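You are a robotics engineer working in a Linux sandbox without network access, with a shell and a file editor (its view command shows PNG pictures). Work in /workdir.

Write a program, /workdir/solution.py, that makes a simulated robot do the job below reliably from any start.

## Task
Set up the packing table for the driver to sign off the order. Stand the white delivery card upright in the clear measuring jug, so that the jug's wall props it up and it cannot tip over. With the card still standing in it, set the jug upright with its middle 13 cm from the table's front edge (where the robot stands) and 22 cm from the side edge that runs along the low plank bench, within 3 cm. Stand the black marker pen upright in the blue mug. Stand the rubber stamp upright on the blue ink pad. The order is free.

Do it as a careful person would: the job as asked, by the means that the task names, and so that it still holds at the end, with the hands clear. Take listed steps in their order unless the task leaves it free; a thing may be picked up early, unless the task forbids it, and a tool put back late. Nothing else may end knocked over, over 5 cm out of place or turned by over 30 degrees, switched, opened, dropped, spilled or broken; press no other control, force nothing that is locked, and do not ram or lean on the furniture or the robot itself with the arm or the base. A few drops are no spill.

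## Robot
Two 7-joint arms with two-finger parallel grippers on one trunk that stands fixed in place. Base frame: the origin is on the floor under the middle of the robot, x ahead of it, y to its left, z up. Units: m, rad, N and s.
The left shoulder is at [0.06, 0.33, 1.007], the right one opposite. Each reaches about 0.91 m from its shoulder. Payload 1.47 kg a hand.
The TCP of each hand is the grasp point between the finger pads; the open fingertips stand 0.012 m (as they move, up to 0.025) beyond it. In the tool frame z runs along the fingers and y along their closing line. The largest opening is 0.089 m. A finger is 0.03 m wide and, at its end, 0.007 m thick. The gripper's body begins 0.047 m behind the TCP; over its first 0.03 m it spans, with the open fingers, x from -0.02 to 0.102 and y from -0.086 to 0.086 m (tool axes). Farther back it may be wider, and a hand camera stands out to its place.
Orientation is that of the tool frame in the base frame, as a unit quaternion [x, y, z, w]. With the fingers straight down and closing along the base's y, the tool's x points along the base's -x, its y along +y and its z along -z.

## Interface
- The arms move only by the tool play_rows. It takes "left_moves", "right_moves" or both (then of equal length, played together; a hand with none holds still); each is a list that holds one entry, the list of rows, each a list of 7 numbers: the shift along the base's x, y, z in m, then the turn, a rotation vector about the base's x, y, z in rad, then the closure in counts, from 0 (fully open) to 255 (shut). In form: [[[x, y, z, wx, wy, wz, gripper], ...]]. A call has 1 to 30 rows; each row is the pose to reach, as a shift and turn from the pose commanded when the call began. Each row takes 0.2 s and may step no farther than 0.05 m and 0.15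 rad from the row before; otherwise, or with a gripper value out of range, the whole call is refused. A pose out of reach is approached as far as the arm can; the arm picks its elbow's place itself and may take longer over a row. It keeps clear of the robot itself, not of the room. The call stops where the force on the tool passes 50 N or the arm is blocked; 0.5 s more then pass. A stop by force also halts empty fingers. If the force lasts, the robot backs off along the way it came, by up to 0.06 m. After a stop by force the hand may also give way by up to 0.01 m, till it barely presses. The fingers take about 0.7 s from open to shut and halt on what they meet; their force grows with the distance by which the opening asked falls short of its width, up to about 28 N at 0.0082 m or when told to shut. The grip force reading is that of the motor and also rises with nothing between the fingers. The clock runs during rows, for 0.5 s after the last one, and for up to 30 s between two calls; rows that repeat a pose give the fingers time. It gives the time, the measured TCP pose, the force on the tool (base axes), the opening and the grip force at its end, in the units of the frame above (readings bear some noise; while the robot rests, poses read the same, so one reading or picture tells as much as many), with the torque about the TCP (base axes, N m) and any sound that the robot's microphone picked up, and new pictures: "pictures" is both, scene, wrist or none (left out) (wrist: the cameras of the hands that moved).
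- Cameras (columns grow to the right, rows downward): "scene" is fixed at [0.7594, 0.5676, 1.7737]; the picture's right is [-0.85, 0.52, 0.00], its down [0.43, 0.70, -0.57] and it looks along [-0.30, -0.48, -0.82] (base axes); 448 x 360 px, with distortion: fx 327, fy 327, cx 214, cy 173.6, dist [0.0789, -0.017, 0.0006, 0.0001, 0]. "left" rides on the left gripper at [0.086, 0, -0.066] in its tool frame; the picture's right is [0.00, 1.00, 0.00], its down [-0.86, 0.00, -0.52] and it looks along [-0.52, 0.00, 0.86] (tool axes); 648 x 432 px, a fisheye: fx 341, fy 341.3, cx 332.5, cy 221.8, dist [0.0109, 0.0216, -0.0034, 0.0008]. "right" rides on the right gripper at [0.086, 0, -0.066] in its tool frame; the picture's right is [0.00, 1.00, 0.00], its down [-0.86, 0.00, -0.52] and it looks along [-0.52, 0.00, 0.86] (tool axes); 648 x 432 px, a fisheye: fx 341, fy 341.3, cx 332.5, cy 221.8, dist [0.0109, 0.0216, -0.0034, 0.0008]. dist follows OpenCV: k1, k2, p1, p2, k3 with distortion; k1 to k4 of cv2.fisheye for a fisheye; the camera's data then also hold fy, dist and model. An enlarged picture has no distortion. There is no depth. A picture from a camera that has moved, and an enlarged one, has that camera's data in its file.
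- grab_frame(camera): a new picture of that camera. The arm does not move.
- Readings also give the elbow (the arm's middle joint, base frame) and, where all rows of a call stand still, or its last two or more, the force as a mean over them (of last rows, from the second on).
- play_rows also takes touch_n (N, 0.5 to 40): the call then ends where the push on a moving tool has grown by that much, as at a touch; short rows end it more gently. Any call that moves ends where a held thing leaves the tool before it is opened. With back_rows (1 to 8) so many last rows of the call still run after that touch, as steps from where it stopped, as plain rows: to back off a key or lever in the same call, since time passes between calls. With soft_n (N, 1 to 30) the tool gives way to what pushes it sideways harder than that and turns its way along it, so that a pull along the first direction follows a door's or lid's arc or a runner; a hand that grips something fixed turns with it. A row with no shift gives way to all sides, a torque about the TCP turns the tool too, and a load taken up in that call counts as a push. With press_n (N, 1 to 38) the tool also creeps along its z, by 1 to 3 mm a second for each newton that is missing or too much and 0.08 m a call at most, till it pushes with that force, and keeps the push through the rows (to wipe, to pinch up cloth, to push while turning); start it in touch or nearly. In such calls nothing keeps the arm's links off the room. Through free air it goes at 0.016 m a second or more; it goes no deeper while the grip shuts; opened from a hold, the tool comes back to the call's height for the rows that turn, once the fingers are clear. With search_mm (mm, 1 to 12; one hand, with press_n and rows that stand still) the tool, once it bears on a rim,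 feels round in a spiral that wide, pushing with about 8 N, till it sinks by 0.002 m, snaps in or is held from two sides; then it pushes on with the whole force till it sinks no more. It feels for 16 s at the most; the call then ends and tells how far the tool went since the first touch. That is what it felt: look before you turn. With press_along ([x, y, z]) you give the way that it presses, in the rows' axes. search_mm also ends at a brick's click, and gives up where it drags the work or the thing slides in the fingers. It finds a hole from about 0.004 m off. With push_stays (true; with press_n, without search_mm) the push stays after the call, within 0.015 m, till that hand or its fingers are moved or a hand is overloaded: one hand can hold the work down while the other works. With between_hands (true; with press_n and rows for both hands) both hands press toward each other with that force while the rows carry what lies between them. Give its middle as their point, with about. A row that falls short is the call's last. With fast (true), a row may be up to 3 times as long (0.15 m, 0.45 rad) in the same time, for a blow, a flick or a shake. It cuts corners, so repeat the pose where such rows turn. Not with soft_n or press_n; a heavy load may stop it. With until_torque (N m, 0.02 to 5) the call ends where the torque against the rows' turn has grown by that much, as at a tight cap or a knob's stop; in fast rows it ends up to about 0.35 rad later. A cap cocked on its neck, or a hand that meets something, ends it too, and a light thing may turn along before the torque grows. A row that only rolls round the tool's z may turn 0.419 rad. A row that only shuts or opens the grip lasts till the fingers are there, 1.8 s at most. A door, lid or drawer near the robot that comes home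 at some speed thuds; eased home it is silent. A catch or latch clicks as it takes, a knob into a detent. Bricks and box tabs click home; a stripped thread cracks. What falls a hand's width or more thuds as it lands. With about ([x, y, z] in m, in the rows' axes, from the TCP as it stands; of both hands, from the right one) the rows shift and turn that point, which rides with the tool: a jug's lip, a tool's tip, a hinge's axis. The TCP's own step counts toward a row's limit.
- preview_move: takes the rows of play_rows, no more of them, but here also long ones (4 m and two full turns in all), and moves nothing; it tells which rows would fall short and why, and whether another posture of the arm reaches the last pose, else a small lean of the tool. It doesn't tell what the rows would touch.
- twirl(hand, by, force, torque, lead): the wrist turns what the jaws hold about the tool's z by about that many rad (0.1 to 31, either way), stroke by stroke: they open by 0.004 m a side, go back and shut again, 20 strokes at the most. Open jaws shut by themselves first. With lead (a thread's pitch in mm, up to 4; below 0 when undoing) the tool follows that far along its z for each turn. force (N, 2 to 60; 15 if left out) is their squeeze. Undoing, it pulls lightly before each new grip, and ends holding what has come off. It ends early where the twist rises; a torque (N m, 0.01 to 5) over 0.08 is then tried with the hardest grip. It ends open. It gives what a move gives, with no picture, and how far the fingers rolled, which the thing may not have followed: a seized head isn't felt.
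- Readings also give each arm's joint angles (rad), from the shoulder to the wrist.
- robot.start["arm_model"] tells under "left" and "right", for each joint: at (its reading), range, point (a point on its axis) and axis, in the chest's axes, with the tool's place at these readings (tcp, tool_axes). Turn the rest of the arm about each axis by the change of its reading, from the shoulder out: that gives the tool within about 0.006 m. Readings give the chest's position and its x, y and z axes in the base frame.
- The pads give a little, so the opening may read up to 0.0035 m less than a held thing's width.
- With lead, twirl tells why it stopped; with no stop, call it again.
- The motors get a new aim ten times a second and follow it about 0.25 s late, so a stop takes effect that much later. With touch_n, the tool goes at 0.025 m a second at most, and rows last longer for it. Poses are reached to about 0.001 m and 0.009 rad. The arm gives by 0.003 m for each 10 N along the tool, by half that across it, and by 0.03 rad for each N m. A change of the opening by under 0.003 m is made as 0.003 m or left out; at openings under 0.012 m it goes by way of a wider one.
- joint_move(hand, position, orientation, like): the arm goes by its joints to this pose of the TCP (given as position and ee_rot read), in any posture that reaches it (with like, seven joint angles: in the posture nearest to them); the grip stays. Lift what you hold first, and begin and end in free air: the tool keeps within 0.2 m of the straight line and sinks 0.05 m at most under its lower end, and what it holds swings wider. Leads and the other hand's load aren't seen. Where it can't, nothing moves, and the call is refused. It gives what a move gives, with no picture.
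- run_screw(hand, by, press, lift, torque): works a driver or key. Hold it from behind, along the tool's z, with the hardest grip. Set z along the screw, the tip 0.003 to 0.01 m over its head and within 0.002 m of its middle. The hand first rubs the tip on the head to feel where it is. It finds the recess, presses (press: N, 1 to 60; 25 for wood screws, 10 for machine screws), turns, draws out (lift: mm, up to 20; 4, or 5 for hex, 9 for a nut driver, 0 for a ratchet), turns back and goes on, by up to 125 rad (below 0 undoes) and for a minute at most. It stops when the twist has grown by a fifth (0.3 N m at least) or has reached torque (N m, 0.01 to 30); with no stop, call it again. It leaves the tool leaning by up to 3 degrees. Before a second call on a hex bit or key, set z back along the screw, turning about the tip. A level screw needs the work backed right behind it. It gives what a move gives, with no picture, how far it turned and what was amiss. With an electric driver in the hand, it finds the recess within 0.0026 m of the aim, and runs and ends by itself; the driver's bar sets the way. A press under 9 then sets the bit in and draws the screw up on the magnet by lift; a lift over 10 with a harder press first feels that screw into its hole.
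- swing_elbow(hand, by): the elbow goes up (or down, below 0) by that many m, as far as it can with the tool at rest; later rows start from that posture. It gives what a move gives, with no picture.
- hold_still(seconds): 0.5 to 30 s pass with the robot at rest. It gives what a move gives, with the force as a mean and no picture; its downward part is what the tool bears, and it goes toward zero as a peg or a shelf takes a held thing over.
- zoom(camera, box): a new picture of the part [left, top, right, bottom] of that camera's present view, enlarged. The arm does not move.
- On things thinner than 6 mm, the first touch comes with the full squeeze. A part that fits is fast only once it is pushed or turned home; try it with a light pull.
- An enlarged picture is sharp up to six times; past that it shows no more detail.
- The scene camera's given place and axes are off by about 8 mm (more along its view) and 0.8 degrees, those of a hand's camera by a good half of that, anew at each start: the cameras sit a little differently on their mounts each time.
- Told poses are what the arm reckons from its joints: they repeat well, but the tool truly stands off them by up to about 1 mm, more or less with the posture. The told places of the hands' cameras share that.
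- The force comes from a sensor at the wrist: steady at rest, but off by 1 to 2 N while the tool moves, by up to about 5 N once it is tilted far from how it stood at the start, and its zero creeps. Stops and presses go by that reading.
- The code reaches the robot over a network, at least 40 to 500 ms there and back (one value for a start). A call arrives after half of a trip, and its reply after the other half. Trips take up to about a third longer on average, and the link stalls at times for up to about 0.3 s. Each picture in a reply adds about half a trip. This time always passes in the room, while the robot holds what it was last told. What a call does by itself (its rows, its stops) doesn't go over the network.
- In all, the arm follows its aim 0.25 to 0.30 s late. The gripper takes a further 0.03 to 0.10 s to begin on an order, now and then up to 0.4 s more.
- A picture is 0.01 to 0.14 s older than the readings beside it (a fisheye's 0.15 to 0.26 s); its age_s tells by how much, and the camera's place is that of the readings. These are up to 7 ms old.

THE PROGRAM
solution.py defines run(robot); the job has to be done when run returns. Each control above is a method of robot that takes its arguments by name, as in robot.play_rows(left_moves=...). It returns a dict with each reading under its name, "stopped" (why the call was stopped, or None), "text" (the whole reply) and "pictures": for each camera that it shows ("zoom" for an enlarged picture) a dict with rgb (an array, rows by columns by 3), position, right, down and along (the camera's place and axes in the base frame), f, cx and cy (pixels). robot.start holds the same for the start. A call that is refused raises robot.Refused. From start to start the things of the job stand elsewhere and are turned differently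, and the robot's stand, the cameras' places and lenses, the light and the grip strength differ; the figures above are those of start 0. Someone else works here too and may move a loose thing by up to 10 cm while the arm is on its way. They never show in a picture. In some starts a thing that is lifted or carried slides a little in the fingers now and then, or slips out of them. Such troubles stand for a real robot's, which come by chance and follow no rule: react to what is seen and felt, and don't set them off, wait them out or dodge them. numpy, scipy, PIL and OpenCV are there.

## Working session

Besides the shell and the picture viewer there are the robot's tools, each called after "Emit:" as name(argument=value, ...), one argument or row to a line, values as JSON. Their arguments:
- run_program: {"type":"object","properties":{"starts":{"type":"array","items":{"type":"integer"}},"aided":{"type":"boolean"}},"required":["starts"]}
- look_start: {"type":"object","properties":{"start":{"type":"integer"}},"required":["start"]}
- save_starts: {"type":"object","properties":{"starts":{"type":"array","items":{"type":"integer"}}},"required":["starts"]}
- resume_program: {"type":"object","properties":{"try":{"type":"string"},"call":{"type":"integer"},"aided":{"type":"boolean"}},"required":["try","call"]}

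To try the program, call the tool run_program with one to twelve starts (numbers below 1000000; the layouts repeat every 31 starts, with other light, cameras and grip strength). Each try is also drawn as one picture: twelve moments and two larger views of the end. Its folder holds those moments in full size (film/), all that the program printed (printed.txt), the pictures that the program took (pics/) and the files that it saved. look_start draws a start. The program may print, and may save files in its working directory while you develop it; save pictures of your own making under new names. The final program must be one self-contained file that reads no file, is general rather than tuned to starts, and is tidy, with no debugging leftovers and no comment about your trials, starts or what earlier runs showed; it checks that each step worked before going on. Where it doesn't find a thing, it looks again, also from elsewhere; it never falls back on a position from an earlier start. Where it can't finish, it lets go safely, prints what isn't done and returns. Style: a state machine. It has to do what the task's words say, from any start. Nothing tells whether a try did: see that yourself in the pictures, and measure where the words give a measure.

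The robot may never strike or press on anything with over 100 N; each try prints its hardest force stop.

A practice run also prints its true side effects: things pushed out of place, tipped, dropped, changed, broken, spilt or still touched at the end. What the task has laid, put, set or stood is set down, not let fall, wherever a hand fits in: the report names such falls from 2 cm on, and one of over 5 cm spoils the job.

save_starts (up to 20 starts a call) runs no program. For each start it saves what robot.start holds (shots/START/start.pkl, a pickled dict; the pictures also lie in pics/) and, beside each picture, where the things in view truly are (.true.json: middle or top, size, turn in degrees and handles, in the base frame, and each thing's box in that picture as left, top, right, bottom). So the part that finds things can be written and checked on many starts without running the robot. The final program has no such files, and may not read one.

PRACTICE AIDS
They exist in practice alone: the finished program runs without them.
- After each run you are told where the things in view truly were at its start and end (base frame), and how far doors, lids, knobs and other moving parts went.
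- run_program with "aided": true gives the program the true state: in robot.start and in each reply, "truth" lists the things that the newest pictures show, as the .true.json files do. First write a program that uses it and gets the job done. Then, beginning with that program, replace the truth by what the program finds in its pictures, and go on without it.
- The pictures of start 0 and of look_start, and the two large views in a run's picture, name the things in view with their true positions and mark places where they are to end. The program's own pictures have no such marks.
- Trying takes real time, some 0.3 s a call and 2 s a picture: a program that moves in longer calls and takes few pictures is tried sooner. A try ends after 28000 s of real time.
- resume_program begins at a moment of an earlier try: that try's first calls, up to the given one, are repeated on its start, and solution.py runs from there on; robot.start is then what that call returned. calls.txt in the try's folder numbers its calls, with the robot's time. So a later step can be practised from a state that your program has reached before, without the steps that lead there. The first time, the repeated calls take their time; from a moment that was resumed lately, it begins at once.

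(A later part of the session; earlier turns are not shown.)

```bash
cd /workdir && cat src/c_arm.py; sed -n 1,330p src/d_job.py
```

```text
# -------------------------------------------------------------------------------------------------------- arms

ARRIVAL, ROUGH_ARRIVAL = 0.006, 0.08     # how near to its goal a hand has to come: to work, and to take a picture


class Arm:
    """One arm: its kinematics, its moves and its camera."""

    def __init__(self, robot, side, room):
        self.robot, self.side, self.room = robot, side, room
        model, chest = robot.start["arm_model"][side], np.array(robot.start["chest position"])
        self.zero, self.limits = np.array(model["at"]), np.array(model["range"])
        self.points, self.axes = np.array(model["point"]) + chest, unit(model["axis"])
        self.tool = pose(model["tcp"] + chest, Rotation.from_matrix(np.transpose(model["tool_axes"])).as_matrix())
        self.shoulder = self.points[1]
        self.stretch = norm(self.points[3] - self.shoulder) + norm(self.points[5] - self.points[3])
        self.other = None            # the other arm
        self.mount = np.eye(4)       # the camera's true pose in its told frame
        self.opening = OPEN          # as commanded
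        self.load = None             # the name of what the hand holds
        self.hold = None             # the load's pose in the tool frame
        self.origin = None           # the tool pose at which the load was taken
        self.read(robot.start)

    def read(self, reply):
        self.pose = pose(reply[self.side + "_position"], Rotation.from_quat(reply[self.side + "_ee_rot"]).as_matrix())
        self.width = reply[self.side + "_gripper_width"]

    def is_at(self, goal, tolerance):
        shift, angle = apart(self.pose, goal)
        return max(shift, 0.12 * angle) < tolerance

    def forward(self, joints):
        """Tool poses, joint places and joint axes for rows of joint angles."""
        chain = np.tile(np.eye(4), (len(joints), 1, 1))
        places, axes = np.zeros((2, len(joints), 7, 3))
        for i in range(7):
            places[:, i] = chain[:, :3, :3] @ self.points[i] + chain[:, :3, 3]
            axes[:, i] = chain[:, :3, :3] @ self.axes[i]
            chain[:, :3, :3] = chain[:, :3, :3] @ turn(np.outer(joints[:, i] - self.zero[i], self.axes[i]))
            chain[:, :3, 3] = places[:, i] - chain[:, :3, :3] @ self.points[i]
        return chain @ self.tool, places, axes

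    def solve(self, poses):
        """Elbow-up joint angles for an array of poses, and the slack (rad) that is left to the joints at each."""
        shape, goals = np.shape(poses)[:-2], np.reshape(poses, (-1, 4, 4))
        wrist = goals[:, :3, 3] - 0.25 * goals[:, :3, 2] - self.shoulder
        joints = np.tile([0, 0.4, 0, 1.6, 0, 1.2, 0], (len(goals), 1))
        joints[:, 0] = bearing(wrist.T) * self.axes[0, 2]
        free = [0, 1, 3, 4, 5]
        for _ in range(22):
            tool, places, axes = self.forward(joints)
            miss = np.hstack([goals[:, :3, 3] - tool[:, :3, 3], 0.2 * (goals[:, :3, 2] - tool[:, :3, 2])])
            slopes = np.dstack([np.cross(axes, tool[:, None, :3, 3] - places),
                                0.2 * np.cross(axes, tool[:, None, :3, 2])])[:, free]
            step = np.linalg.solve(slopes @ slopes.swapaxes(1, 2) + 2e-4 * np.eye(5), slopes @ miss[..., None])[..., 0]
            joints[:, free] += step / np.maximum(1, np.abs(step).max(1, keepdims=True) / 0.3)
            joints[:, 5] = np.maximum(joints[:, 5], 0.05)
        tool, places, axes = self.forward(joints)
        has, wants = tool[:, :3, 0], goals[:, :3, 0]
        joints[:, 6] = np.arctan2((np.cross(has, wants) * axes[:, 6]).sum(1), (has * wants).sum(1))
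        slack = np.min([(joints - self.limits[:, 0]).min(1), (self.limits[:, 1] - joints).min(1), joints[:, 5],
                        15 * (self.stretch - norm(places[:, 5] - self.shoulder, axis=1))], axis=0)
        slack[norm(miss, axis=1) > 0.002] = -1
        return joints.reshape(*shape, 7), slack.reshape(shape)

    def slack(self, ways):
        """The least slack along each way (a series of poses); below zero where the wrist would have to flip."""
        joints, slack = self.solve(ways)
        flips = (np.abs(np.diff(joints, axis=1)) > 2.5).any((1, 2))
        return np.where(flips, -1, slack.min(1))

    def play(self, poses, **options):
        """Runs the poses as rows. Returns whether the robot stopped them early."""
        poses, closure = list(poses), 255 * (1 - self.opening / OPEN)
        while poses:
            rows = []
            while poses and len(rows) < 30 and (not rows or norm(rows[-1][3:6]) < 2.6):
                goal = poses.pop(0)
                rows.append([*(goal[:3, 3] - self.pose[:3, 3]), *turn_between(self.pose, goal), closure])
            reply = self.robot.play_rows(**{self.side + "_moves": [np.array(rows).tolist()]}, **options)
            self.read(reply)
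            if self.load and self.width < 0.4 * GRIP_WIDTHS[self.load][0]:
                name, self.load = self.load, None
                self.room.note_fall(name, self.pose @ self.hold)
                raise Setback(f"the {name} slipped out of the fingers")
            if reply["stopped"] or (poses and not self.is_at(goal, 0.008)):
                return True
        return False

    def glide(self, *poses, speed=1.0, settle=2, **options):
        """Goes through the poses, easing in and out. Returns whether the robot stopped early."""
        way = [self.pose, *poses]
        lengths = [max(shift / 0.042, angle / 0.13, 1e-6) / speed for shift, angle in map(apart, way, way[1:])]
        count = int(np.ceil(sum(lengths))) + 2
        pace = np.minimum(3, np.minimum(np.arange(count) + 1, count - np.arange(count)))
        marks = np.interp(np.cumsum(pace) / pace.sum() * sum(lengths), np.cumsum([0] + lengths), range(len(way)))
        legs = np.minimum(marks.astype(int), len(way) - 2)
        rows = [blend(way[leg], way[leg + 1], mark - leg) for leg, mark in zip(legs, marks)]
        return self.play(rows + [way[-1]] * settle, **options)

    def move(self, *poses, tolerance=ARRIVAL, **options):
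        """Goes through the poses and makes sure that the hand has arrived."""
        stopped = self.glide(*poses, **options)
        if not self.is_at(poses[-1], tolerance):
            raise Setback(f"the {self.side} hand " + ("met something" if stopped else "fell short"))

    def lower(self, depth, force=2.0):
        """Goes slowly down until the hand feels a touch. Returns whether it did."""
        return self.glide(shifted(self.pose, -UP * depth), speed=0.07, settle=0, touch_n=force)

    def grip(self, opening):
        self.opening = opening
        self.play([self.pose] * 2)

    def view(self, target=None, radius=None):
        """A picture from the hand's camera: the whole of it, or the part within a radius of a target, enlarged."""
        if target is None:
            return View(self.robot.grab_frame(camera=self.side)["pictures"][self.side], self)
        whole = self.robot.start["pictures"][self.side]
        eye = self.pose @ pose(CAMERA_PLACE, turn([0, -CAMERA_PITCH, 0]) @ turn(UP * pi / 2))
        seen = placed(inv(eye), target)
        middle, half = pixels(whole, seen), whole["f"] * np.arctan(radius / norm(seen))
        box = np.clip([middle - half, middle + half], 0, whole["rgb"].shape[1::-1])
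        reply = self.robot.zoom(camera=self.side, box=box.round().astype(int).ravel().tolist())
        return View(reply["pictures"]["zoom"], self)

    def find_load(self, views):
        """Measures how the load has slid and turned between the pads. Returns whether it was seen."""
        pads = self.pose @ pose(axes=turn([pi / 2, 0, 0]))
        x, y = lattice([-0.024, -0.024], [0.024, 0.024], 0.006).T[..., None]
        expected = self.pose @ self.hold
        guesses = pads @ planar(x, y, radians(range(-32, 33, 4))) @ inv(pads) @ expected
        planes = [pads[:3, :3]] + [np.roll(self.pose[:3, :3], -1, 1)] * (self.load == "stamp")    # a knob can roll
        found, score = fit(self.load, views, guesses, 0.004, planes, expected)
        if score > 0.3:
            self.hold = inv(self.pose) @ found
        return score > 0.3


# -------------------------------------------------------------------------------------------------------- room

# The solid parts of each thing as upright prisms: the two ends of a line in its frame, a radius and a height.
PRISMS = {
    "card": [((-0.035, 0), (0.035, 0), 0.044, 0.001)],
    "jug": [((0, 0), (0, 0), JUG_RIM, JUG_HEIGHT), ((JUG_RIM + 0.012, 0), (0.091, 0), 0.012, JUG_HEIGHT - 0.006)],
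    "pen": [((-0.06, 0), (0.06, 0), 0.011, 0.011)],
    "mug": [((0, 0), (0, 0), MUG_RADIUS, MUG_HEIGHT), ((MUG_RADIUS + 0.008, 0), (0.07, 0), 0.008, MUG_HEIGHT - 0.005)],
    "stamp": [((0, 0), (0, 0), KNOB_RADIUS, KNOB_HEIGHT + KNOB_RADIUS), ((-0.02, 0), (0.02, 0), 0.019, STAMP_BLOCK[2])],
    "pad": [((-0.025, 0), (0.025, 0), 0.04, 0.002), ((-0.025, PAD_LID), (0.025, PAD_LID), 0.04, 0.002)],
}
# Points on the things that get carried, and the least and greatest opening at which the fingers hold them.
BODIES = {
    "card": lattice([-CARD_LENGTH / 2, -CARD_WIDTH / 2, 0], [CARD_LENGTH / 2, CARD_WIDTH / 2, 0], 0.026),
    "jug": np.vstack([ring(JUG_BASE, 0), ring(JUG_RIM, JUG_HEIGHT / 2), ring(JUG_RIM, JUG_HEIGHT), [[0.1, 0, 0.04]]]),
    "pen": lattice([-PEN_LENGTH / 2, -0.007, -0.007], [PEN_LENGTH / 2, 0.007, 0.007], 0.025),
    "stamp": lattice([-0.031, -0.016, 0], [0.031, 0.016, STAMP_BLOCK[2]]),
}
GRIP_WIDTHS = {"card": (0.001, 0.005), "jug": (0.014, 0.028), "pen": (0.012, 0.024), "stamp": (0.024, 0.036)}

# How each thing is searched for: the reach of the search, the turns to try and the least agreement of a find.
SEARCHES = {
    "card": (0.012, range(0, 180, 15), 0.75),
    "jug": (0.005, [0], 0.45),
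    "pen": (0.008, range(0, 360, 20), 0.66),
    "mug": (0.007, [0], 0.56),
    "stamp": (0.007, range(0, 360, 30), 0.52),
    "pad": (0.012, range(0, 360, 20), 0.68),
}
FAR_ALLOWANCE = 0.08     # less will do in a search of the whole work area, which a closer look follows
# The least agreement where a thing is looked at again from close by, past the fingers.
CLOSE_LOOKS = {"card": 0.68, "jug": 0.42, "pen": 0.3, "stamp": 0.32, "pad": 0.55}
# Points about which a find is turned, to tell the pen's cap from its tail and the ink from the lid.
PIVOTS = {"pen": [(0, 0, 0), (np.mean(PEN_BARREL), 0, 0)], "pad": [(0, 0, 0), (0, PAD_LID / 2, 0)]}
# The ways in which each thing can rest on the table; a fallen stamp lies on a side or on an end of its block.
RESTS = {
    "card": [pose(UP * CARD_THICKNESS / 2)],
    "jug": [pose()],
    "pen": [pose(UP * PEN_RADIUS)],
    "mug": [pose()],
    "stamp": [pose(), pose([0, 0.039, 0.016], turn([pi / 2, 0, 0])), pose([-0.03, 0, 0.034], turn([0, 1.87, 0]))],
    "pad": [pose(UP * PAD_HEIGHT)],
}
# What stands in a vessel: the vessel, the height of its floor, the thing's length and the turns that put either of
# its ends down.
STANDS = {"card": ("jug", JUG_FLOOR, CARD_LENGTH, [0]), "pen": ("mug", MUG_FLOOR, PEN_LENGTH, [0, pi])}


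class Room:
    """Where the table and the things on it were last seen."""

    def __init__(self):
        self.table = None
        self.things = {}

    def on_table(self, x, y, angle=0.0, height=0.0):
        return shifted(self.table @ planar(x, y, angle), UP * height)

    def spot(self, place):
        """A place in the table's frame."""
        return placed(inv(self.table), place)

    def over_pad(self, places, inset=0.0):
        if "pad" not in self.things:
            return False
        offsets = np.abs(placed(inv(self.things["pad"]), places)[..., :2])
        return (offsets < np.array([PAD_LENGTH, PAD_WIDTH]) / 2 - inset).all(-1)

    def find_table(self, views):
        """Fits the front edge and the edge along the bench. Returns whether they were seen."""
        if self.table is None:
            x, y = lattice([0.3, -0.85], [0.75, -0.35], 0.02).T[..., None]
            guesses = pose(UP * TABLE_HEIGHT) @ planar(x, y, np.linspace(-0.15, 0.15, 9))
        else:
            guesses = self.table @ planar(*lattice([-0.04, -0.04], [0.04, 0.04], 0.01).T, 0)
        table, score = fit("table", views, guesses, 0.012)
        if score > 0.5:
            self.table = table
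        return score > 0.5

    def note(self, name, found, score, least):
        if score > least:
            self.things[name] = found
        return score > least

    def note_fall(self, name, held):
        """Until it is seen again, a thing that slipped is taken to rest right under where it was held."""
        local = inv(self.table) @ held
        self.things[name] = self.on_table(*local[:2, 3], bearing(local[:3, 0])) @ RESTS[name][0]

    def find(self, name, views, centre=None, radius=0.13):
        """Searches round a place, or all over the work area, for a thing at rest. Returns whether it was seen."""
        reach, turns, least = SEARCHES[name]
        area = WORK_AREA if centre is None else np.maximum(0, self.spot(centre)[:2] + [[-radius], [radius]])
        x, y = lattice(*area, 1.6 * reach).T[..., None]
        grounds = self.table @ planar(x, y, radians(turns))
        if name == "stamp":
            grounds[..., 2, 3] += PAD_HEIGHT * self.over_pad(grounds[..., :3, 3])
        finds = [fit(name, views, grounds @ rest, reach) for rest in RESTS[name]]
        found = max(finds, key=lambda find: find[1] + 0.1 * find[0][2, 2])[0]
        spun = np.concatenate([planar(x, y, radians(range(0, 360, 6))) @ planar(-x, -y, 0) @ found
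                               for x, y, _ in placed(found, PIVOTS.get(name, [(0, 0, 0)]))])
        return self.note(name, *fit(name, views, spun, 0.003), least - FAR_ALLOWANCE * (centre is None))

    def find_near(self, name, views):
        """Refines the pose of a thing that should be where it was: on its ground, or in space if there are several
        views. Returns whether it was seen there."""
        before = self.things[name]
        guesses = [shifted(before, shift) for shift in lattice([-0.01, -0.01, 0], [0.01, 0.01, 0], 0.004)]
        planes = SPACE if len(views) > 1 else LEVEL
        return self.note(name, *fit(name, views, guesses, 0.004, planes, before), CLOSE_LOOKS[name])

    def find_inside(self, name, views):
        """Searches for the card leaning in the jug or the pen in the mug. Returns whether it was seen there."""
        vessel, floor, length, ends = STANDS[name]
        guesses = [[leaning(self.things[vessel], offset, azimuth, lean, floor, length) @ planar(0, 0, end)
                    for offset in np.linspace(-0.024, 0.024, 7)]
                   for azimuth, lean, end in product(radians(range(0, 360, 12)), radians(range(2, 33, 5)), ends)]
        found, score = fit(name, views, [fit(name, views, guesses, 0.005)[0]], 0.003, SPACE)
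        within = norm(found[:2, 3] - self.things[vessel][:2, 3]) < 0.04
        return self.note(name, found, score * within, 0.4)

    def table_gap(self, points):
        """The least distance of each set of points from the table, the stock on it and the crates on the bench."""
        x, y, z = np.moveaxis(placed(inv(self.table), points), -1, 0)
        top = np.maximum(-x, z)
        stock = np.maximum(STOCK_LINE - x, z - STOCK_HEIGHT)
        crates = np.maximum(np.maximum(-x, y), z - 0.12)
        return np.minimum(top, np.minimum(stock, crates)).min(-1)

    def things_gap(self, points, skip=(), hollow=None):
        """The least distance of each set of points from the things; the hollow one counts by its wall alone."""
        gap = np.ones(points.shape[:-2])
        for name, where in self.things.items():
            if name in skip:
                continue
            upright = where[2, 2] > 0.9
            local = placed(inv(where), points) if upright else points - where[:3, 3]
            for index, (start, end, radius, height) in enumerate(PRISMS[name] if upright else []):
                span, offset = np.subtract(end, start), local[..., :2] - start
                along = np.clip(offset @ span / (span @ span + 1e-9), 0, 1)
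                beside = norm(offset - along[..., None] * span, axis=-1) - radius
                if name == hollow and index == 0:
                    beside = np.abs(beside + 0.002) - 0.002
                gap = np.minimum(gap, np.maximum(beside, local[..., 2] - height).min(-1))
            if not upright:
                body = placed(where, BODIES[name][::3]) - where[:3, 3]
                gap = np.minimum(gap, norm(local[..., None, :] - body, axis=-1).min((-1, -2)) - 0.015)
        return gap

    def hand_gap(self, poses, opening, skip=(), hollow=None):
        """The clearance of the hand along each way; only its blades may come down to the table."""
        blades, rest = (placed(np.asarray(poses), part) for part in hand_points(opening))
        gap = self.things_gap(np.concatenate([blades, rest], -2), skip, hollow)
        return np.minimum(gap, self.table_gap(rest)).min(-1)

    def hidden(self, poses):
        """For each tool pose, whether the mug hides what lies at the fingertips from the hand's camera."""
        sight = placed(poses, np.linspace(CAMERA_PLACE, [0, 0, 0.04], 10))
        return self.things_gap(sight, set(self.things) - {"mug"}) < 0.012


def best_plan(slack, gap, cost, least_gap=0.004):
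    """The index of the plan with the most slack and clearance for its cost; None if no plan will do."""
    merit = np.minimum(slack, 0.5) + 25 * np.minimum(gap, 0.025) - np.asarray(cost)
    merit[(slack < 0.1) | (gap < least_gap)] = -np.inf
    return int(merit.argmax()) if np.isfinite(merit).any() else None


def leaning(vessel, foot_offset, azimuth, lean, floor, length, spin=0.0):
    """The pose of a card or pen with its -x end on a vessel's floor, leaning toward the azimuth."""
    axes = turn(UP * azimuth) @ turn([0, lean - pi / 2, 0]) @ turn([spin, 0, 0])
    return pose(vessel[:3, 3] + foot_offset * heading(azimuth) + floor * UP + axes[:, 0] * length / 2, axes)


# --------------------------------------------------------------------------------------------------------- job

class State(Enum):
    FIND_TABLE = auto()
    SURVEY = auto()
    CHOOSE = auto()
    SLIDE_CARD = auto()
    PICK_CARD = auto()
    STAND_CARD = auto()
    RIGHT_CARD = auto()
    PICK_JUG = auto()
    SET_JUG = auto()
    PICK_STAMP = auto()
    SET_STAMP = auto()
    RIGHT_STAMP = auto()
    PICK_PEN = auto()
    STAND_PEN = auto()
    CHECK = auto()
    RECOVER = auto()
    RELEASE = auto()
    INSPECT = auto()
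    RETIRE = auto()
    REPORT = auto()


# The four parts of the job in the order of work: the state that begins each, and what it asks for.
TASKS = {
    "card": (State.SLIDE_CARD, "the delivery card standing in the jug"),
    "jug": (State.PICK_JUG, "the jug at its place"),
    "stamp": (State.PICK_STAMP, "the stamp standing on the ink pad"),
    "pen": (State.PICK_PEN, "the marker pen standing in the mug"),
}
# Where a setback leads from the states that do not hand over to RECOVER.
FALLBACKS = {State.FIND_TABLE: State.REPORT, State.SURVEY: State.SURVEY, State.RECOVER: State.RELEASE,
             State.RELEASE: State.CHOOSE, State.RETIRE: State.REPORT}
ATTEMPTS, ATTEMPTS_IN_A_ROW = 12, 4
CARD_ANGLE, CARD_INSET = radians(-10), 0.021    # how the card is to lie over the front edge, in the table's frame
CARD_BITE = 0.021                               # how far the fingertips reach onto the card
PEN_BITE = 0.052                                # how far from the pen's middle they take hold of it
CARD_LEAN = radians(22)                         # the most that the card is left to lean in the jug


class Job:
    """The state machine. Each state is the method of its name, which returns the next state or raises a Setback."""

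    def __init__(self, robot):
        self.robot = robot
        self.room = Room()
        self.left, self.right = Arm(robot, "left", self.room), Arm(robot, "right", self.room)
        self.left.other, self.right.other = self.right, self.left
        self.first_views = [View(robot.start["pictures"][arm.side], arm) for arm in (self.left, self.right)]
        self.task, self.arm, self.goal = None, self.right, None
        self.done, self.inspected, self.attempts = set(), set(), dict.fromkeys(TASKS, 0)
        self.surveys = self.strokes = 0

    def run(self):
        state = State.FIND_TABLE
        while state:
            try:
                state = getattr(self, state.name.lower())()
            except (Setback, self.robot.Refused) as trouble:
                print(f"{state.name}: {trouble}")
                state = FALLBACKS.get(state, State.RECOVER)

    # ---- getting about

    def neighbour_gap(self, arm, points):
        """The least distance of each set of points from the other hand and what it holds."""
        other = arm.other
        spine = lattice([0.02, 0, -0.3], [0.02, 0, 0.1 if other.load else 0], 0.05)
        return norm(points[..., None, :] - placed(other.pose, spine), axis=-1).min((-1, -2)) - 0.08

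    def clearance(self, arm, ways, load_weight=1):
        """The least distance of the hand and its load from everything else along each way."""
        room = self.room
        hand = placed(ways, np.vstack(hand_points(arm.opening)))
        gaps = [room.things_gap(hand), room.table_gap(hand), self.neighbour_gap(arm, hand[..., ::4, :])]
        if arm.load:
            load = placed(ways @ arm.hold, BODIES[arm.load])
            gaps += [load_weight * room.things_gap(load), load_weight * room.table_gap(load)]
        return np.min(gaps, axis=(0, 2))

    def travel(self, arm, goal, tolerance=ARRIVAL):
        """Takes the hand to the goal, no higher than it takes to keep it and its load clear of everything.

        The way is straight for a load that has to stay level; otherwise it follows the joints.
        """
        level = arm.load in ("jug", "stamp") and (arm.pose @ arm.hold)[2, 2] > 0.9
        lifts = np.array(list(product([0, 0.025, 0.05, 0.08, 0.12, 0.165], [0, 0.025, 0.06, 0.12])))
        ends = np.array([[shifted(arm.pose, UP * a), shifted(goal, UP * b)] for a, b in lifts])
        if level:
            ways = np.array([line(a, b, 14) for a, b in ends])
        else:
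            joints = arm.solve(ends)[0]
            ways = np.array([arm.forward(np.linspace(a, b, 14))[0] for a, b in joints])
            ways[:, 0], ways[:, -1] = ends[:, 0], ends[:, 1]
        gap = self.clearance(arm, ways, 3 if level else 1)
        slack = np.where(lifts[:, 0] > 0, arm.slack(ways), arm.slack(ways[:, 1:]))
        index = best_plan(slack + 0.08, gap - 0.005, 1.5 * lifts.sum(1), least_gap=0.0)
        if index is None:
            raise Setback(f"no clear way for the {arm.side} hand")
        arm.move(*ways[index], goal, tolerance=tolerance, speed=0.35 if level else 0.6 if arm.load else 1.0)

    def park(self, arm):
        side = np.sign(arm.shoulder[1])
        goal = pose(arm.shoulder + [0.27, 0.1 * side, 0.14], aim(0.3 * side, 0.4))
        if norm(arm.pose[:3, 3] - goal[:3, 3]) > 0.02:
            self.travel(arm, goal)

    def work_with(self, arm):
        self.arm = arm
        self.park(arm.other)

    def nearest_arm(self, *names):
        return min(self.left, self.right,
                   key=lambda arm: max(norm(self.room.things[name][:3, 3] - arm.shoulder) for name in names))

    # ---- looking

    def face(self, arm, target, distance, azimuths, slants):
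        """Points the hand's camera at a target, toward one of the azimuths and slanted from straight down."""
        options = list(product(azimuths, slants, [distance, distance + 0.05]))
        poses = []
        for azimuth, slant, length in options:
            axes = aim(azimuth, CAMERA_PITCH + slant - radians(8))
            poses.append([pose(target - length * aim(azimuth, slant)[:, 2] - axes @ CAMERA_PLACE, axes)])
        poses = np.array(poses)
        costs = [0.25 * abs(azimuth - azimuths[0]) + 0.6 * abs(slant - slants[0]) + 2 * length
                 for azimuth, slant, length in options]
        index = best_plan(arm.slack(poses), self.clearance(arm, poses) - 0.02, costs)
        if index is None:
            raise Setback(f"the {arm.side} camera cannot be brought into place")
        self.travel(arm, poses[index, 0], ROUGH_ARRIVAL)

    def look_down(self, arm, target, distance=0.28, swing=0.0, slant=0.0):
        """Brings the camera over a target, as nearly straight above it as the arm allows."""
        azimuth = bearing(target - arm.shoulder) + swing
        self.face(arm, target, distance, azimuth + radians([0, -25, 25, -50, 50]),
                  slant + radians([0, 10, 20, 30, 40]))

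    def sweep(self, swing=0.0):
        """Pictures of the whole work area from both hands."""
        views = []
        for arm, places in ((self.right, (0.12, 0.37, 0.62)), (self.left, (0.68, 0.9, 1.1))):
            self.work_with(arm)
            if arm.load:
                continue
            arm.opening = OPEN
            for y, twist in zip(places, (-0.5, 0.0, 0.5)):
                self.look_down(arm, self.room.on_table(0.13, y)[:3, 3], 0.38, twist + swing)
                views.append(arm.view())
        return views
```

```bash
cd /workdir && sed -n 331,842p src/d_job.py | head -c 29000
```

```text
    def glimpses(self, name, arm=None, slant=0.0):
        """Close pictures of the place where a thing was, each from another side."""
        target = placed(self.room.things[name], [0, 0, 0.06 if name in ("jug", "mug") else 0])
        arm = arm or self.nearest_arm(name)
        self.work_with(arm)
        arm.opening = OPEN
        for swing, extra, distance in ((0, 0, 0.28), (0.8, 0.2, 0.34), (-0.8, 0.2, 0.34)):
            self.look_down(arm, target, distance, swing, slant + extra)
            yield arm.view(target, 0.5 * distance)

    def seek(self, name, arm=None):
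        """Looks for a thing where it was, then from other sides, then all over the work area. Returns whether it
        was seen."""
        room = self.room
        for swing in (0.0, 0.4, None):
            if name in room.things:
                centre = room.things[name][:3, 3]
                if any(room.find(name, [view], centre) for view in self.glimpses(name, arm)):
                    return True
                del room.things[name]
            if swing is not None:
                room.find(name, self.sweep(swing))
        return False

    def locate(self, name, arm=None):
        if not self.seek(name, arm):
            raise Setback(f"the {name} is not to be seen")
        return self.room.things[name]

    def confirm(self, name, view, tolerance=0.012):
        """Makes sure that a thing is still where it was seen. Returns its pose in this view."""
        room = self.room
        before = room.things[name]
        seen = room.find_near(name, [view])
        now, room.things[name] = room.things[name], before
        if not seen or norm(now[:3, 3] - before[:3, 3]) > tolerance:
            raise Setback(f"the {name} is no longer where it was")
        return now

    def holds(self, task):
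        """Looks whether a part of the job is as it should be."""
        room = self.room
        if task == "jug":
            return norm(room.spot(placed(self.locate("jug"), JUG_MIDDLE))[:2] - JUG_PLACE) < 0.012
        base = "pad" if task == "stamp" else STANDS[task][0]
        centre = self.locate(base)[:3, 3]
        views = self.glimpses(base, slant=0.5)
        if task != "stamp":
            return room.find_inside(task, list(views))
        if not any(room.find("stamp", [view], centre, 0.06) for view in views):
            return False
        stamp = room.things["stamp"]
        return stamp[2, 2] > 0.9 and room.over_pad(placed(stamp, BODIES["stamp"]), -0.003).all()

    # ---- taking and letting go

    def take(self, arm, name, approach, grasp, opening, check=True):
        """Comes in on the grasp with a light touch, looks once more and closes the fingers."""
        self.work_with(arm)
        arm.opening = opening
        self.travel(arm, approach)
        arm.move(grasp, speed=0.3, touch_n=3.0)
        if check and not self.room.hidden(grasp):
            self.confirm(name, arm.view())
        arm.grip(0.0)
        least, most = GRIP_WIDTHS[name]
        if not least < arm.width < most:
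            arm.grip(opening)
            raise Setback(f"the fingers did not close on the {name}")
        arm.load, arm.hold, arm.origin = name, inv(grasp) @ self.room.things.pop(name), arm.pose

    def bring_in(self, arm):
        """Brings the load in from the table's edge, as far as there is room, before it is raised any higher."""
        inset = self.room.spot((arm.pose @ arm.hold)[:3, 3])[0]
        shifts = np.linspace(0, max(0, 0.12 - inset), 6)
        ways = np.array([line(arm.pose, shifted(arm.pose, shift * self.room.table[:3, 0]), 5) for shift in shifts])
        index = best_plan(arm.slack(ways), self.clearance(arm, ways[:, 1:]), -8 * shifts, 0.01)
        if index:
            arm.move(ways[index, -1], speed=0.5)

    def let_go(self, arm, opening):
        name, arm.load = arm.load, None
        self.room.things[name] = arm.pose @ arm.hold
        arm.grip(opening)

    def withdraw(self, arm, distance=0.07):
        arm.glide(backed(arm.pose, distance), speed=0.5)

    def set_down(self, arm, goal):
        """Lowers the load onto its place by touch."""
        touched = arm.glide(shifted(goal, UP * 0.012), speed=0.3, touch_n=3.0) or arm.lower(0.03)
        if not touched or apart(arm.pose, goal)[0] > 0.02:
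            raise Setback(f"the {arm.load} found no footing where it should")

    # ---- states

    def find_table(self):
        """Finds the table in the first pictures, or else in further ones from elsewhere."""
        room, views = self.room, self.first_views
        for arm in (self.right, self.left):
            if room.find_table(views):
                return State.SURVEY
            arm.move(shifted(arm.pose, [0.08, 0.1 * np.sign(arm.shoulder[1]), 0]))
            views.append(arm.view())
        if not room.find_table(views):
            raise Setback("the table is not to be seen")
        return State.SURVEY

    def survey(self):
        """Tunes the cameras on the table's top and finds the things."""
        room = self.room
        self.surveys += 1
        if self.surveys > ATTEMPTS_IN_A_ROW:
            return State.RETIRE
        views = self.sweep()
        for _ in range(2):
            calibrate(self.first_views + views, room.table)
        room.find_table(views)
        for name in reversed(PRISMS):
            room.find(name, views)
        return State.CHOOSE

    def choose(self):
        """Begins the first part of the job that is still open; one that keeps failing waits for the others."""
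        rounds = {task: tries // ATTEMPTS_IN_A_ROW for task, tries in self.attempts.items()
                  if task not in self.done and tries < ATTEMPTS}
        if not rounds:
            return State.INSPECT
        if "card" in rounds and "jug" in rounds:
            rounds["jug"] += 1       # the jug is to be moved with the card in it
        self.task = min(rounds, key=rounds.get)
        self.attempts[self.task] += 1
        self.strokes = 0
        return TASKS[self.task][0]

    def slide_card(self):
        """One stroke with the fingertips: turns the card end-on to the front edge, or slides it part way over."""
        arm, room = self.right, self.room
        if "jug" not in room.things:
            self.locate("jug")
        if not self.seek("card", arm):
            return State.CHECK       # it may have slipped into the jug
        card = room.things["card"]
        local = inv(room.table) @ card
        if abs(wrap(bearing(local[:3, 0]) - CARD_ANGLE)) > pi / 2:
            card = room.things["card"] = card @ planar(0, 0, pi)
            local = inv(room.table) @ card
        askew = abs(bearing(local[:3, 0]) - CARD_ANGLE) > radians(13)
        if not askew and abs(local[0, 3] - CARD_INSET) < 0.008 and self.card_grasp(card) is not None:
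            return State.PICK_CARD
        self.strokes += 1
        if self.strokes > 6:
            raise Setback("the card does not follow the fingers")
        opening, start, goal = self.card_stroke(card, askew)
        arm.opening = opening
        self.travel(arm, shifted(start, UP * 0.05))
        arm.move(shifted(start, UP * 0.008), speed=0.3, touch_n=3.0)
        if not arm.lower(0.02):
            raise Setback("the fingertips did not reach the card")
        card = self.confirm("card", arm.view())
        room.table[2, 3] += arm.pose[2, 3] - start[2, 3] - 0.0005
        press = dict(press_n=9.0, press_along=[0, 0, -1])
        arm.play([arm.pose] * 5, **press)
        motion = goal @ inv(card)
        motion[2, 3] = 0
        arm.glide(*[step @ inv(card) @ arm.pose for step in line(card, motion @ card, 5)[1:]], speed=0.2, settle=5,
                  **press)
        room.things["card"] = goal
        arm.glide(shifted(arm.pose, UP * 0.05), speed=0.4)
        return State.SLIDE_CARD

    def card_stroke(self, card, askew):
        """The opening and the tool pose for a stroke on the card, and the card's pose after it."""
        arm, room = self.right, self.room
        angle = bearing((inv(room.table) @ card)[:3, 0])
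        places = room.spot(arm.shoulder)[1] + np.array([0.08, 0.05, 0.11, 0.02, 0.14, 0.17])
        out = (0.0, 0.022, CARD_INSET, angle, [0, pi, pi / 2, -pi / 2])
        turning = (OPEN, 0.0, 0.08, CARD_ANGLE, [pi / 2, -pi / 2])
        dragging = (0.0, 0.0, 0.08, angle, radians(np.arange(0, 360, 45)))
        for opening, offset, inset, final, sides in ([turning, dragging] if askew else [out, dragging]):
            ways, sweeps, goals, costs = [], [], [], []
            for (rank, y), side, tilt in product(enumerate(places), sides, [0.0, 0.35]):
                goal = room.on_table(inset, y, final, CARD_THICKNESS / 2)
                axes = aim(side, tilt)
                corner = axes @ [-0.015 * (tilt > 0), 0, tip_length(opening)]
                touch = pose([offset, 0, CARD_THICKNESS / 2] - corner, axes)
                steps = np.array(line(card, goal, 6))
                length, twist = apart(card, goal)
                ways.append([shifted(steps[0] @ touch, UP * 0.05), *(steps @ touch)])
                sweeps.append(placed(steps[1:], BODIES["card"]))
                goals.append(goal)
                costs.append(0.03 * rank + tilt + 0.2 * abs(np.sin(side)) + 4 * max(0, 0.1 * twist - length)
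                             + (length if final == angle else 0))
            gap = np.minimum(room.hand_gap(ways, opening, ["card"]),
                             room.things_gap(np.array(sweeps), ["card"]).min(1) + 0.01)
            index = best_plan(arm.slack(ways), gap, costs)
            if index is not None:
                return opening, ways[index][1], goals[index]
        raise Setback("no room to slide the card")

    def card_grasp(self, card):
        """A level grasp on the card's overhanging end from which it can also be stood in the jug."""
        arm, room = self.right, self.room
        grasps, ways, costs = [], [], []
        for slant, offset in product(radians([20, 30, 40]), [0.0, 0.012]):
            fingers, camera = heading(-slant), heading(-slant - pi / 2)
            tips = np.array([CARD_BITE - CARD_LENGTH / 2, -offset, 0.0005])
            local = pose(tips - tip_length(0) * fingers, np.column_stack([camera, np.cross(fingers, camera), fingers]))
            for goal, cost in self.card_stands(arm, inv(local)):
                grasps.append([shifted(card @ local, -0.055 * card[:3, 0]), card @ local])
                ways.append([shifted(goal, UP * JUG_HEIGHT * 1.1), goal])
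                costs.append(cost + 0.3 * abs(slant - radians(25)))
        blades = placed(np.array(grasps)[:, 1], hand_points(0.0)[0])
        gap = np.min([room.hand_gap(grasps, 0.035, ["card"]), room.table_gap(blades) + 0.01,
                      room.hand_gap(ways, 0.012, ["card"], "jug") + 0.005], axis=0)
        index = best_plan(np.minimum(arm.slack(grasps), arm.slack(ways)), gap, costs, 0.007)
        return None if index is None else grasps[index]

    def card_stands(self, arm, hold):
        """Tool poses that stand the held card in the jug, just off its middle and leaning outward, with costs."""
        jug = self.room.things["jug"]
        outward = bearing(jug[:3, 3] - arm.shoulder)
        for swing, side in product(radians(np.arange(-75, 76, 15)), [1, -1]):
            lean = leaning(jug, 0.009, outward + swing + side * pi / 2, radians(4), JUG_FLOOR, CARD_LENGTH)
            goals = [lean @ pose(axes=turn(flip)) @ inv(hold) for flip in ([0, 0, pi], [0, pi, 0])]
            yield max(goals, key=lambda goal: goal[:3, 2] @ heading(outward + swing)), 0.2 * abs(swing)

    def pick_card(self):
        """Takes the card by its faces and lifts it in over the table."""
        arm = self.right
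        approach, grasp = self.card_grasp(self.room.things["card"])
        self.take(arm, "card", approach, grasp, 0.035, check=False)
        inward = 0.03 * self.room.table[:3, 0]
        arm.move(shifted(arm.pose, UP * 0.012), shifted(arm.pose, UP * 0.07 + inward), speed=0.4)
        self.bring_in(arm)
        return State.STAND_CARD

    def insert(self, vessel, stands, height, opening):
        """Lowers the held thing into a vessel while the other hand's camera watches both, and lets go."""
        arm, room = self.arm, self.room
        name = arm.load

        def plan(before=None):
            goals, costs = zip(*stands(arm, arm.hold))
            ways = [[shifted(goal, UP * (height + 0.02)), goal] for goal in goals]
            costs = np.add(costs, [0 if before is None else apart(before, goal)[1] for goal in goals])
            index = best_plan(arm.slack(ways), room.hand_gap(ways, opening, hollow=vessel) + 0.005, costs)
            if index is None:
                raise Setback(f"the {name} cannot be brought into the {vessel}")
            return ways[index]

        above, goal = plan()
        for _ in range(5):
            self.travel(arm, above)
            error = self.watch(arm, vessel)
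            above, goal = plan(goal)
            if error > 0.015:
                continue
            self.travel(arm, above)
            blocked = arm.glide(shifted(goal, UP * (height - 0.03)), speed=0.3, touch_n=2.0)
            if not blocked and self.watch(arm, vessel, move=False) < 0.01:
                break
            arm.move(above, speed=0.4)
        else:
            raise Setback(f"the {name} does not line up with the {vessel}")
        self.set_down(arm, goal)
        self.let_go(arm, opening)
        arm.glide(backed(arm.pose, 0.035), shifted(backed(arm.pose, 0.045), UP * 0.05), speed=0.3)
        return State.CHECK

    def watch(self, arm, vessel, move=True):
        """Measures with the other hand's camera how the load sits in the fingers and where the vessel stands.
        Returns how far the load is off sideways from where it was taken to be over the vessel."""
        room, watcher = self.room, arm.other
        load, base = (arm.pose @ arm.hold)[:3, 3], room.things[vessel][:3, 3]
        target = (load + base + 0.06 * UP) / 2
        across = bearing(arm.pose[:3, 1] * np.sign(arm.pose[:3, 1] @ (target - watcher.shoulder)))
        watcher.opening = OPEN
        for swing, slant, distance in ((0, 50, 0.3), (25, 40, 0.36), (-25, 40, 0.36)):
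            if move or swing:
                self.face(watcher, target, distance, across + radians(swing + np.array([0, -20, 20, -40, 40])),
                          radians([slant, slant - 10, slant + 10]))
            views = [watcher.view(target, 0.57 * distance)]
            if arm.find_load(views) and room.find(vessel, views, base):
                return norm((arm.pose @ arm.hold - room.things[vessel])[:2, 3] - (load - base)[:2])
        raise Setback(f"the {arm.load} or the {vessel} is not to be seen")

    def stand_card(self):
        """Stands the card in the jug."""
        return self.insert("jug", self.card_stands, JUG_HEIGHT, 0.012)

    def right_card(self):
        """Straddles the top edge of a card whose foot has slid away, and swings it up against the opposite wall."""
        arm, card, opening = self.nearest_arm("jug"), self.room.things["card"], 0.012
        foot = pose(placed(card, [-CARD_LENGTH / 2, 0, 0]), turn(UP * bearing(card[:3, 0])))
        leans = np.linspace(np.arccos(card[2, 0]), radians(-3.5), 6)
        tips = CARD_LENGTH * np.column_stack([np.sin(leans), 0 * leans, np.cos(leans)]) - [0.002, 0, 0.0075]
        slants = radians(np.linspace(-12, 12, 6))     # these keep the knuckles off the rim
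        ways, costs = [], []
        for side, tilt in product([pi / 2, -pi / 2], radians([0, 10, -10, 20, -20])):
            swing = [foot @ backed(pose(tip, turn([0, slant, 0]) @ aim(side, tilt)), tip_length(opening))
                     for tip, slant in zip(tips, slants)]
            ways.append([shifted(swing[0], UP * 0.055), *swing])
            costs.append(2 * abs(tilt))
        index = best_plan(arm.slack(ways), self.room.hand_gap(ways, opening, ["jug", "card"]), costs)
        if index is None:
            raise Setback("the card's top edge is out of reach")
        above, start, *swing = ways[index]
        self.work_with(arm)
        arm.opening = opening
        self.travel(arm, above)
        self.confirm("jug", arm.view(), 0.004)
        if not arm.glide(start, speed=0.15, touch_n=2.0):
            arm.glide(*swing, speed=0.15, touch_n=3.0)
        arm.move(shifted(arm.pose, UP * 0.055), speed=0.3)
        return State.INSPECT

    def pick_jug(self):
        """Takes the jug by its handle."""
        arm, room = self.right, self.room
        jug = self.locate("jug", arm)
        angle = bearing((inv(room.table) @ jug)[:3, 0])
        ways, goals, costs = [], [], []
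        for tilt, roll, twist in product(radians([0, 15, 30, 45, 60]), [0, pi], radians(range(-90, 91, 15))):
            local = pose(JUG_HANDLE, aim(pi, tilt, roll))
            goal = room.on_table(*JUG_PLACE, angle + twist) @ inv(pose(JUG_MIDDLE))
            ways.append([backed(jug @ local, 0.06), *(np.array(line(jug, goal, 4)) @ local),
                         backed(goal @ local, 0.06)])
            goals.append(goal)
            costs.append(0.15 * abs(twist) + 0.3 * abs(tilt - radians(35)) + 0.1 * roll)
        gap = np.minimum(room.hand_gap(ways, 0.055, ["jug", "card"]),
                         room.things_gap(placed(np.array(goals), BODIES["jug"]), ["jug", "card"]))
        index = best_plan(arm.slack(ways), gap, costs)
        if index is None:
            raise Setback("the jug's handle is out of reach, or its place is not free")
        self.take(arm, "jug", *ways[index][:2], 0.055)
        room.things.pop("card", None)
        self.goal = goals[index]
        return State.SET_JUG

    def put(self, opening, base=None):
        """Carries the load to its goal, allows for how it has slid in the fingers and sets it down."""
        arm = self.arm
        arm.move(shifted(arm.pose, UP * 0.012), speed=0.2)
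        self.travel(arm, shifted(self.goal, UP * 0.014) @ inv(arm.hold))
        if not self.room.hidden(arm.pose):
            view = arm.view()
            if base:
                self.confirm(base, view, 0.008)
            arm.find_load([view])
        self.set_down(arm, self.goal @ inv(arm.hold))
        self.let_go(arm, opening)
        self.withdraw(arm)

    def set_jug(self):
        """Sets the jug down at its place."""
        self.put(0.055)
        return State.CHECK

    def pick_stamp(self):
        """Takes the standing stamp by its knob."""
        room = self.room
        pad = self.locate("pad")
        stamp = self.locate("stamp")
        if stamp[2, 2] < 0.9:
            return State.RIGHT_STAMP
        arm = self.nearest_arm("stamp", "pad")
        ways, costs = [], []
        for side, tilt, twist in product(radians(range(0, 360, 30)), radians([0, 20, 40]), [0, pi]):
            local = backed(pose(KNOB_HEIGHT * UP, aim(side, tilt)), 0.004)
            goal = pad @ planar(0, 0, twist)
            ways.append([backed(stamp @ local, 0.06), *(np.array(line(stamp, goal, 4)) @ local),
                         backed(goal @ local, 0.06)])
            costs.append(0.3 * tilt + 0.1 * apart(stamp, goal)[1] + 0.25 * abs(np.sin(side)))
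        ways = np.array(ways)
        costs = np.add(costs, room.hidden(ways[:, [1, -2]]).sum(1))
        index = best_plan(arm.slack(ways), room.hand_gap(ways[:, [0, 1, -2, -1]], 0.055, ["stamp"]), costs)
        if index is None:
            raise Setback("the stamp's knob is out of reach")
        self.take(arm, "stamp", *ways[index][:2], 0.055)
        self.goal = ways[index][-2] @ arm.hold
        return State.SET_STAMP

    def set_stamp(self):
        """Sets the stamp down on the ink."""
        self.put(0.055, "pad")
        return State.CHECK

    def right_stamp(self):
        """Takes the fallen stamp by its knob, with the fingers slanted along it, and stands it on a free place."""
        room = self.room
        views = list(self.glimpses("stamp"))
        if not (room.find("stamp", views, room.things["stamp"][:3, 3], 0.06) and room.find_near("stamp", views)):
            raise Setback("the fallen stamp cannot be made out")
        stamp, arm = room.things["stamp"], self.nearest_arm("stamp")
        knob = placed(stamp, KNOB_HEIGHT * UP)
        blades = np.vstack([hand_points(opening)[0] for opening in (0.055, 2 * KNOB_RADIUS)])
        places = lattice([0.06, -0.15], [0.18, 0.15], 0.06) + [0, room.spot(arm.shoulder)[1]]
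        plans = []
        for tilt, roll in product(radians([0, 15, 30, 45]), [0, pi]):
            grasp = backed(pose(knob, aim(bearing(stamp[:3, 2]) + pi, tilt, roll)), 0.004)
            grasp = shifted(grasp, UP * max(0, knob[2] - KNOB_RADIUS + 0.002 - placed(grasp, blades)[:, 2].min()))
            local, pick = inv(stamp) @ grasp, [backed(grasp, 0.06), grasp]
            goals = np.array([room.on_table(x, y, radians(angle) - bearing(local[:3, 2]))
                              for (x, y), angle in product(places, range(-60, 61, 20))])
            ways = [[goal @ local, backed(goal @ local, 0.06)] for goal in goals]
            slack = np.minimum(arm.slack([pick]), arm.slack(ways))
            gap = np.minimum(room.hand_gap([pick], 0.055, ["stamp"]), room.hand_gap(ways, 0.055, ["stamp"]))
            gap = np.minimum(gap, room.things_gap(placed(goals, ring(0.04, 0)), ["stamp"]))
            costs = norm(goals[:, :3, 3] - knob, axis=1) - 0.3 * tilt
            plans += [(*plan, pick) for plan in zip(slack, gap, costs, goals)]
        index = best_plan(*np.array([plan[:3] for plan in plans]).T)
        if index is None:
            raise Setback("the fallen stamp is out of reach")
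        self.goal, pick = plans[index][3:]
        self.take(arm, "stamp", *pick, 0.055)
        self.put(0.055)
        return State.PICK_STAMP

    def pen_stands(self, arm, hold):
        """Tool poses that stand the held pen in the mug, just off its middle and leaning outward, with costs."""
        mug = self.room.things["mug"]
        outward = bearing(mug[:3, 3] - arm.shoulder)
        cap_down = placed(inv(hold), [0, 0, 0])[0] < 0
        for swing in radians(np.arange(-100, 101, 20)):
            lean = leaning(mug, 0.004, outward + swing, radians(6), MUG_FLOOR, PEN_LENGTH)
            goals = [lean @ pose(axes=turn([spin, 0, 0]) @ turn(UP * pi * cap_down)) @ inv(hold) for spin in (0, pi)]
            yield max(goals, key=lambda goal: goal[:3, 2] @ heading(outward + swing)), 0.3 * abs(swing)

    def pick_pen(self):
        """Takes the pen near one end with the fingers slanted along it, so that they slant the other way at the mug."""
        room = self.room
        self.locate("mug")
        if not self.seek("pen"):
            return State.CHECK       # it may have slipped into the mug
        pen = room.things["pen"]
        plans = []
        for arm, end, tilt, opening in product([self.left, self.right], [0, pi], radians([25, 15, 5]), [0.045, 0.03]):
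            axes = aim(end + pi, tilt, pi)
            corner = heading(end) * PEN_BITE + UP * (0.0015 - PEN_RADIUS)
            local = pose(corner - axes @ [0.015, 0, tip_length(2 * PEN_RADIUS)], axes)
            goals, costs = zip(*self.pen_stands(arm, inv(local)))
            ways = [[shifted(goal, UP * (MUG_HEIGHT + 0.02)), goal] for goal in goals]
            grasp = [[shifted(pen @ local, UP * 0.05), pen @ local]]
            slack = np.minimum(arm.slack(grasp), arm.slack(ways))
            gap = np.minimum(room.hand_gap(grasp, opening, ["pen"]), room.hand_gap(ways, 0.04, ["pen"], "mug"))
            extra = 0.05 * end - 0.5 * tilt - 20 * opening + 0.3 * (arm is not self.nearest_arm("mug"))
            plans += [(a, b, c + extra, arm, grasp[0], opening) for a, b, c in zip(slack, gap, costs)]
        index = best_plan(*np.array([plan[:3] for plan in plans]).T)
        if index is None:
            raise Setback("the pen is out of reach")
        arm, grasp, opening = plans[index][3:]
        self.take(arm, "pen", *grasp, opening)
        arm.move(shifted(arm.pose, UP * 0.025), speed=0.3)
        self.bring_in(arm)
        return State.STAND_PEN

    def stand_pen(self):
        """Stands the pen in the mug."""
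        return self.insert("mug", self.pen_stands, MUG_HEIGHT, 0.04)

    def check(self):
        """Counts the present part of the job as done once the camera shows it."""
        if not self.holds(self.task):
            raise Setback(f"not seen: {TASKS[self.task][1]}")
        self.done.add(self.task)
        return State.CHOOSE

    def recover(self):
        """After a setback, takes whatever the working hand still holds back to where it came from."""
        if self.arm.load:
            self.travel(self.arm, shifted(self.arm.origin, UP * 0.03))
        return State.RELEASE

    def release(self):
        """Sets a load down right under the hand, by touch, opens the fingers and draws them back."""
        arm = self.arm
        if arm.load:
            arm.lower(arm.pose[2, 3] - self.room.table[2, 3] + 0.005)
            self.let_go(arm, arm.width + 0.03)
        arm.grip(max(arm.opening, 0.035))
        self.withdraw(arm)
        return State.CHOOSE

    def inspect(self):
        """Looks at each finished part once more, and takes up again what has not lasted."""
        for task in [task for task in TASKS if task in self.done - self.inspected]:
            self.done.remove(task)
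            if not self.holds(task):
                raise Setback(f"no longer seen: {TASKS[task][1]}")
            self.done.add(task)
            if task == "card" and self.room.things[task][2, 0] < np.cos(CARD_LEAN) and self.attempts[task] < ATTEMPTS:
                self.attempts[task] += 1
                return State.RIGHT_CARD
            self.inspected.add(task)
        return State.RETIRE

    def retire(self):
        """Takes both hands clear of the table."""
        self.park(self.arm)
        self.park(self.arm.other)
        return State.REPORT

    def report(self):
        """Prints what is not done, and ends."""
        for name, (_, wanted) in TASKS.items():
            if name not in self.done:
                print("Not done:", wanted)


def run(robot):
    Job(robot).run()
```

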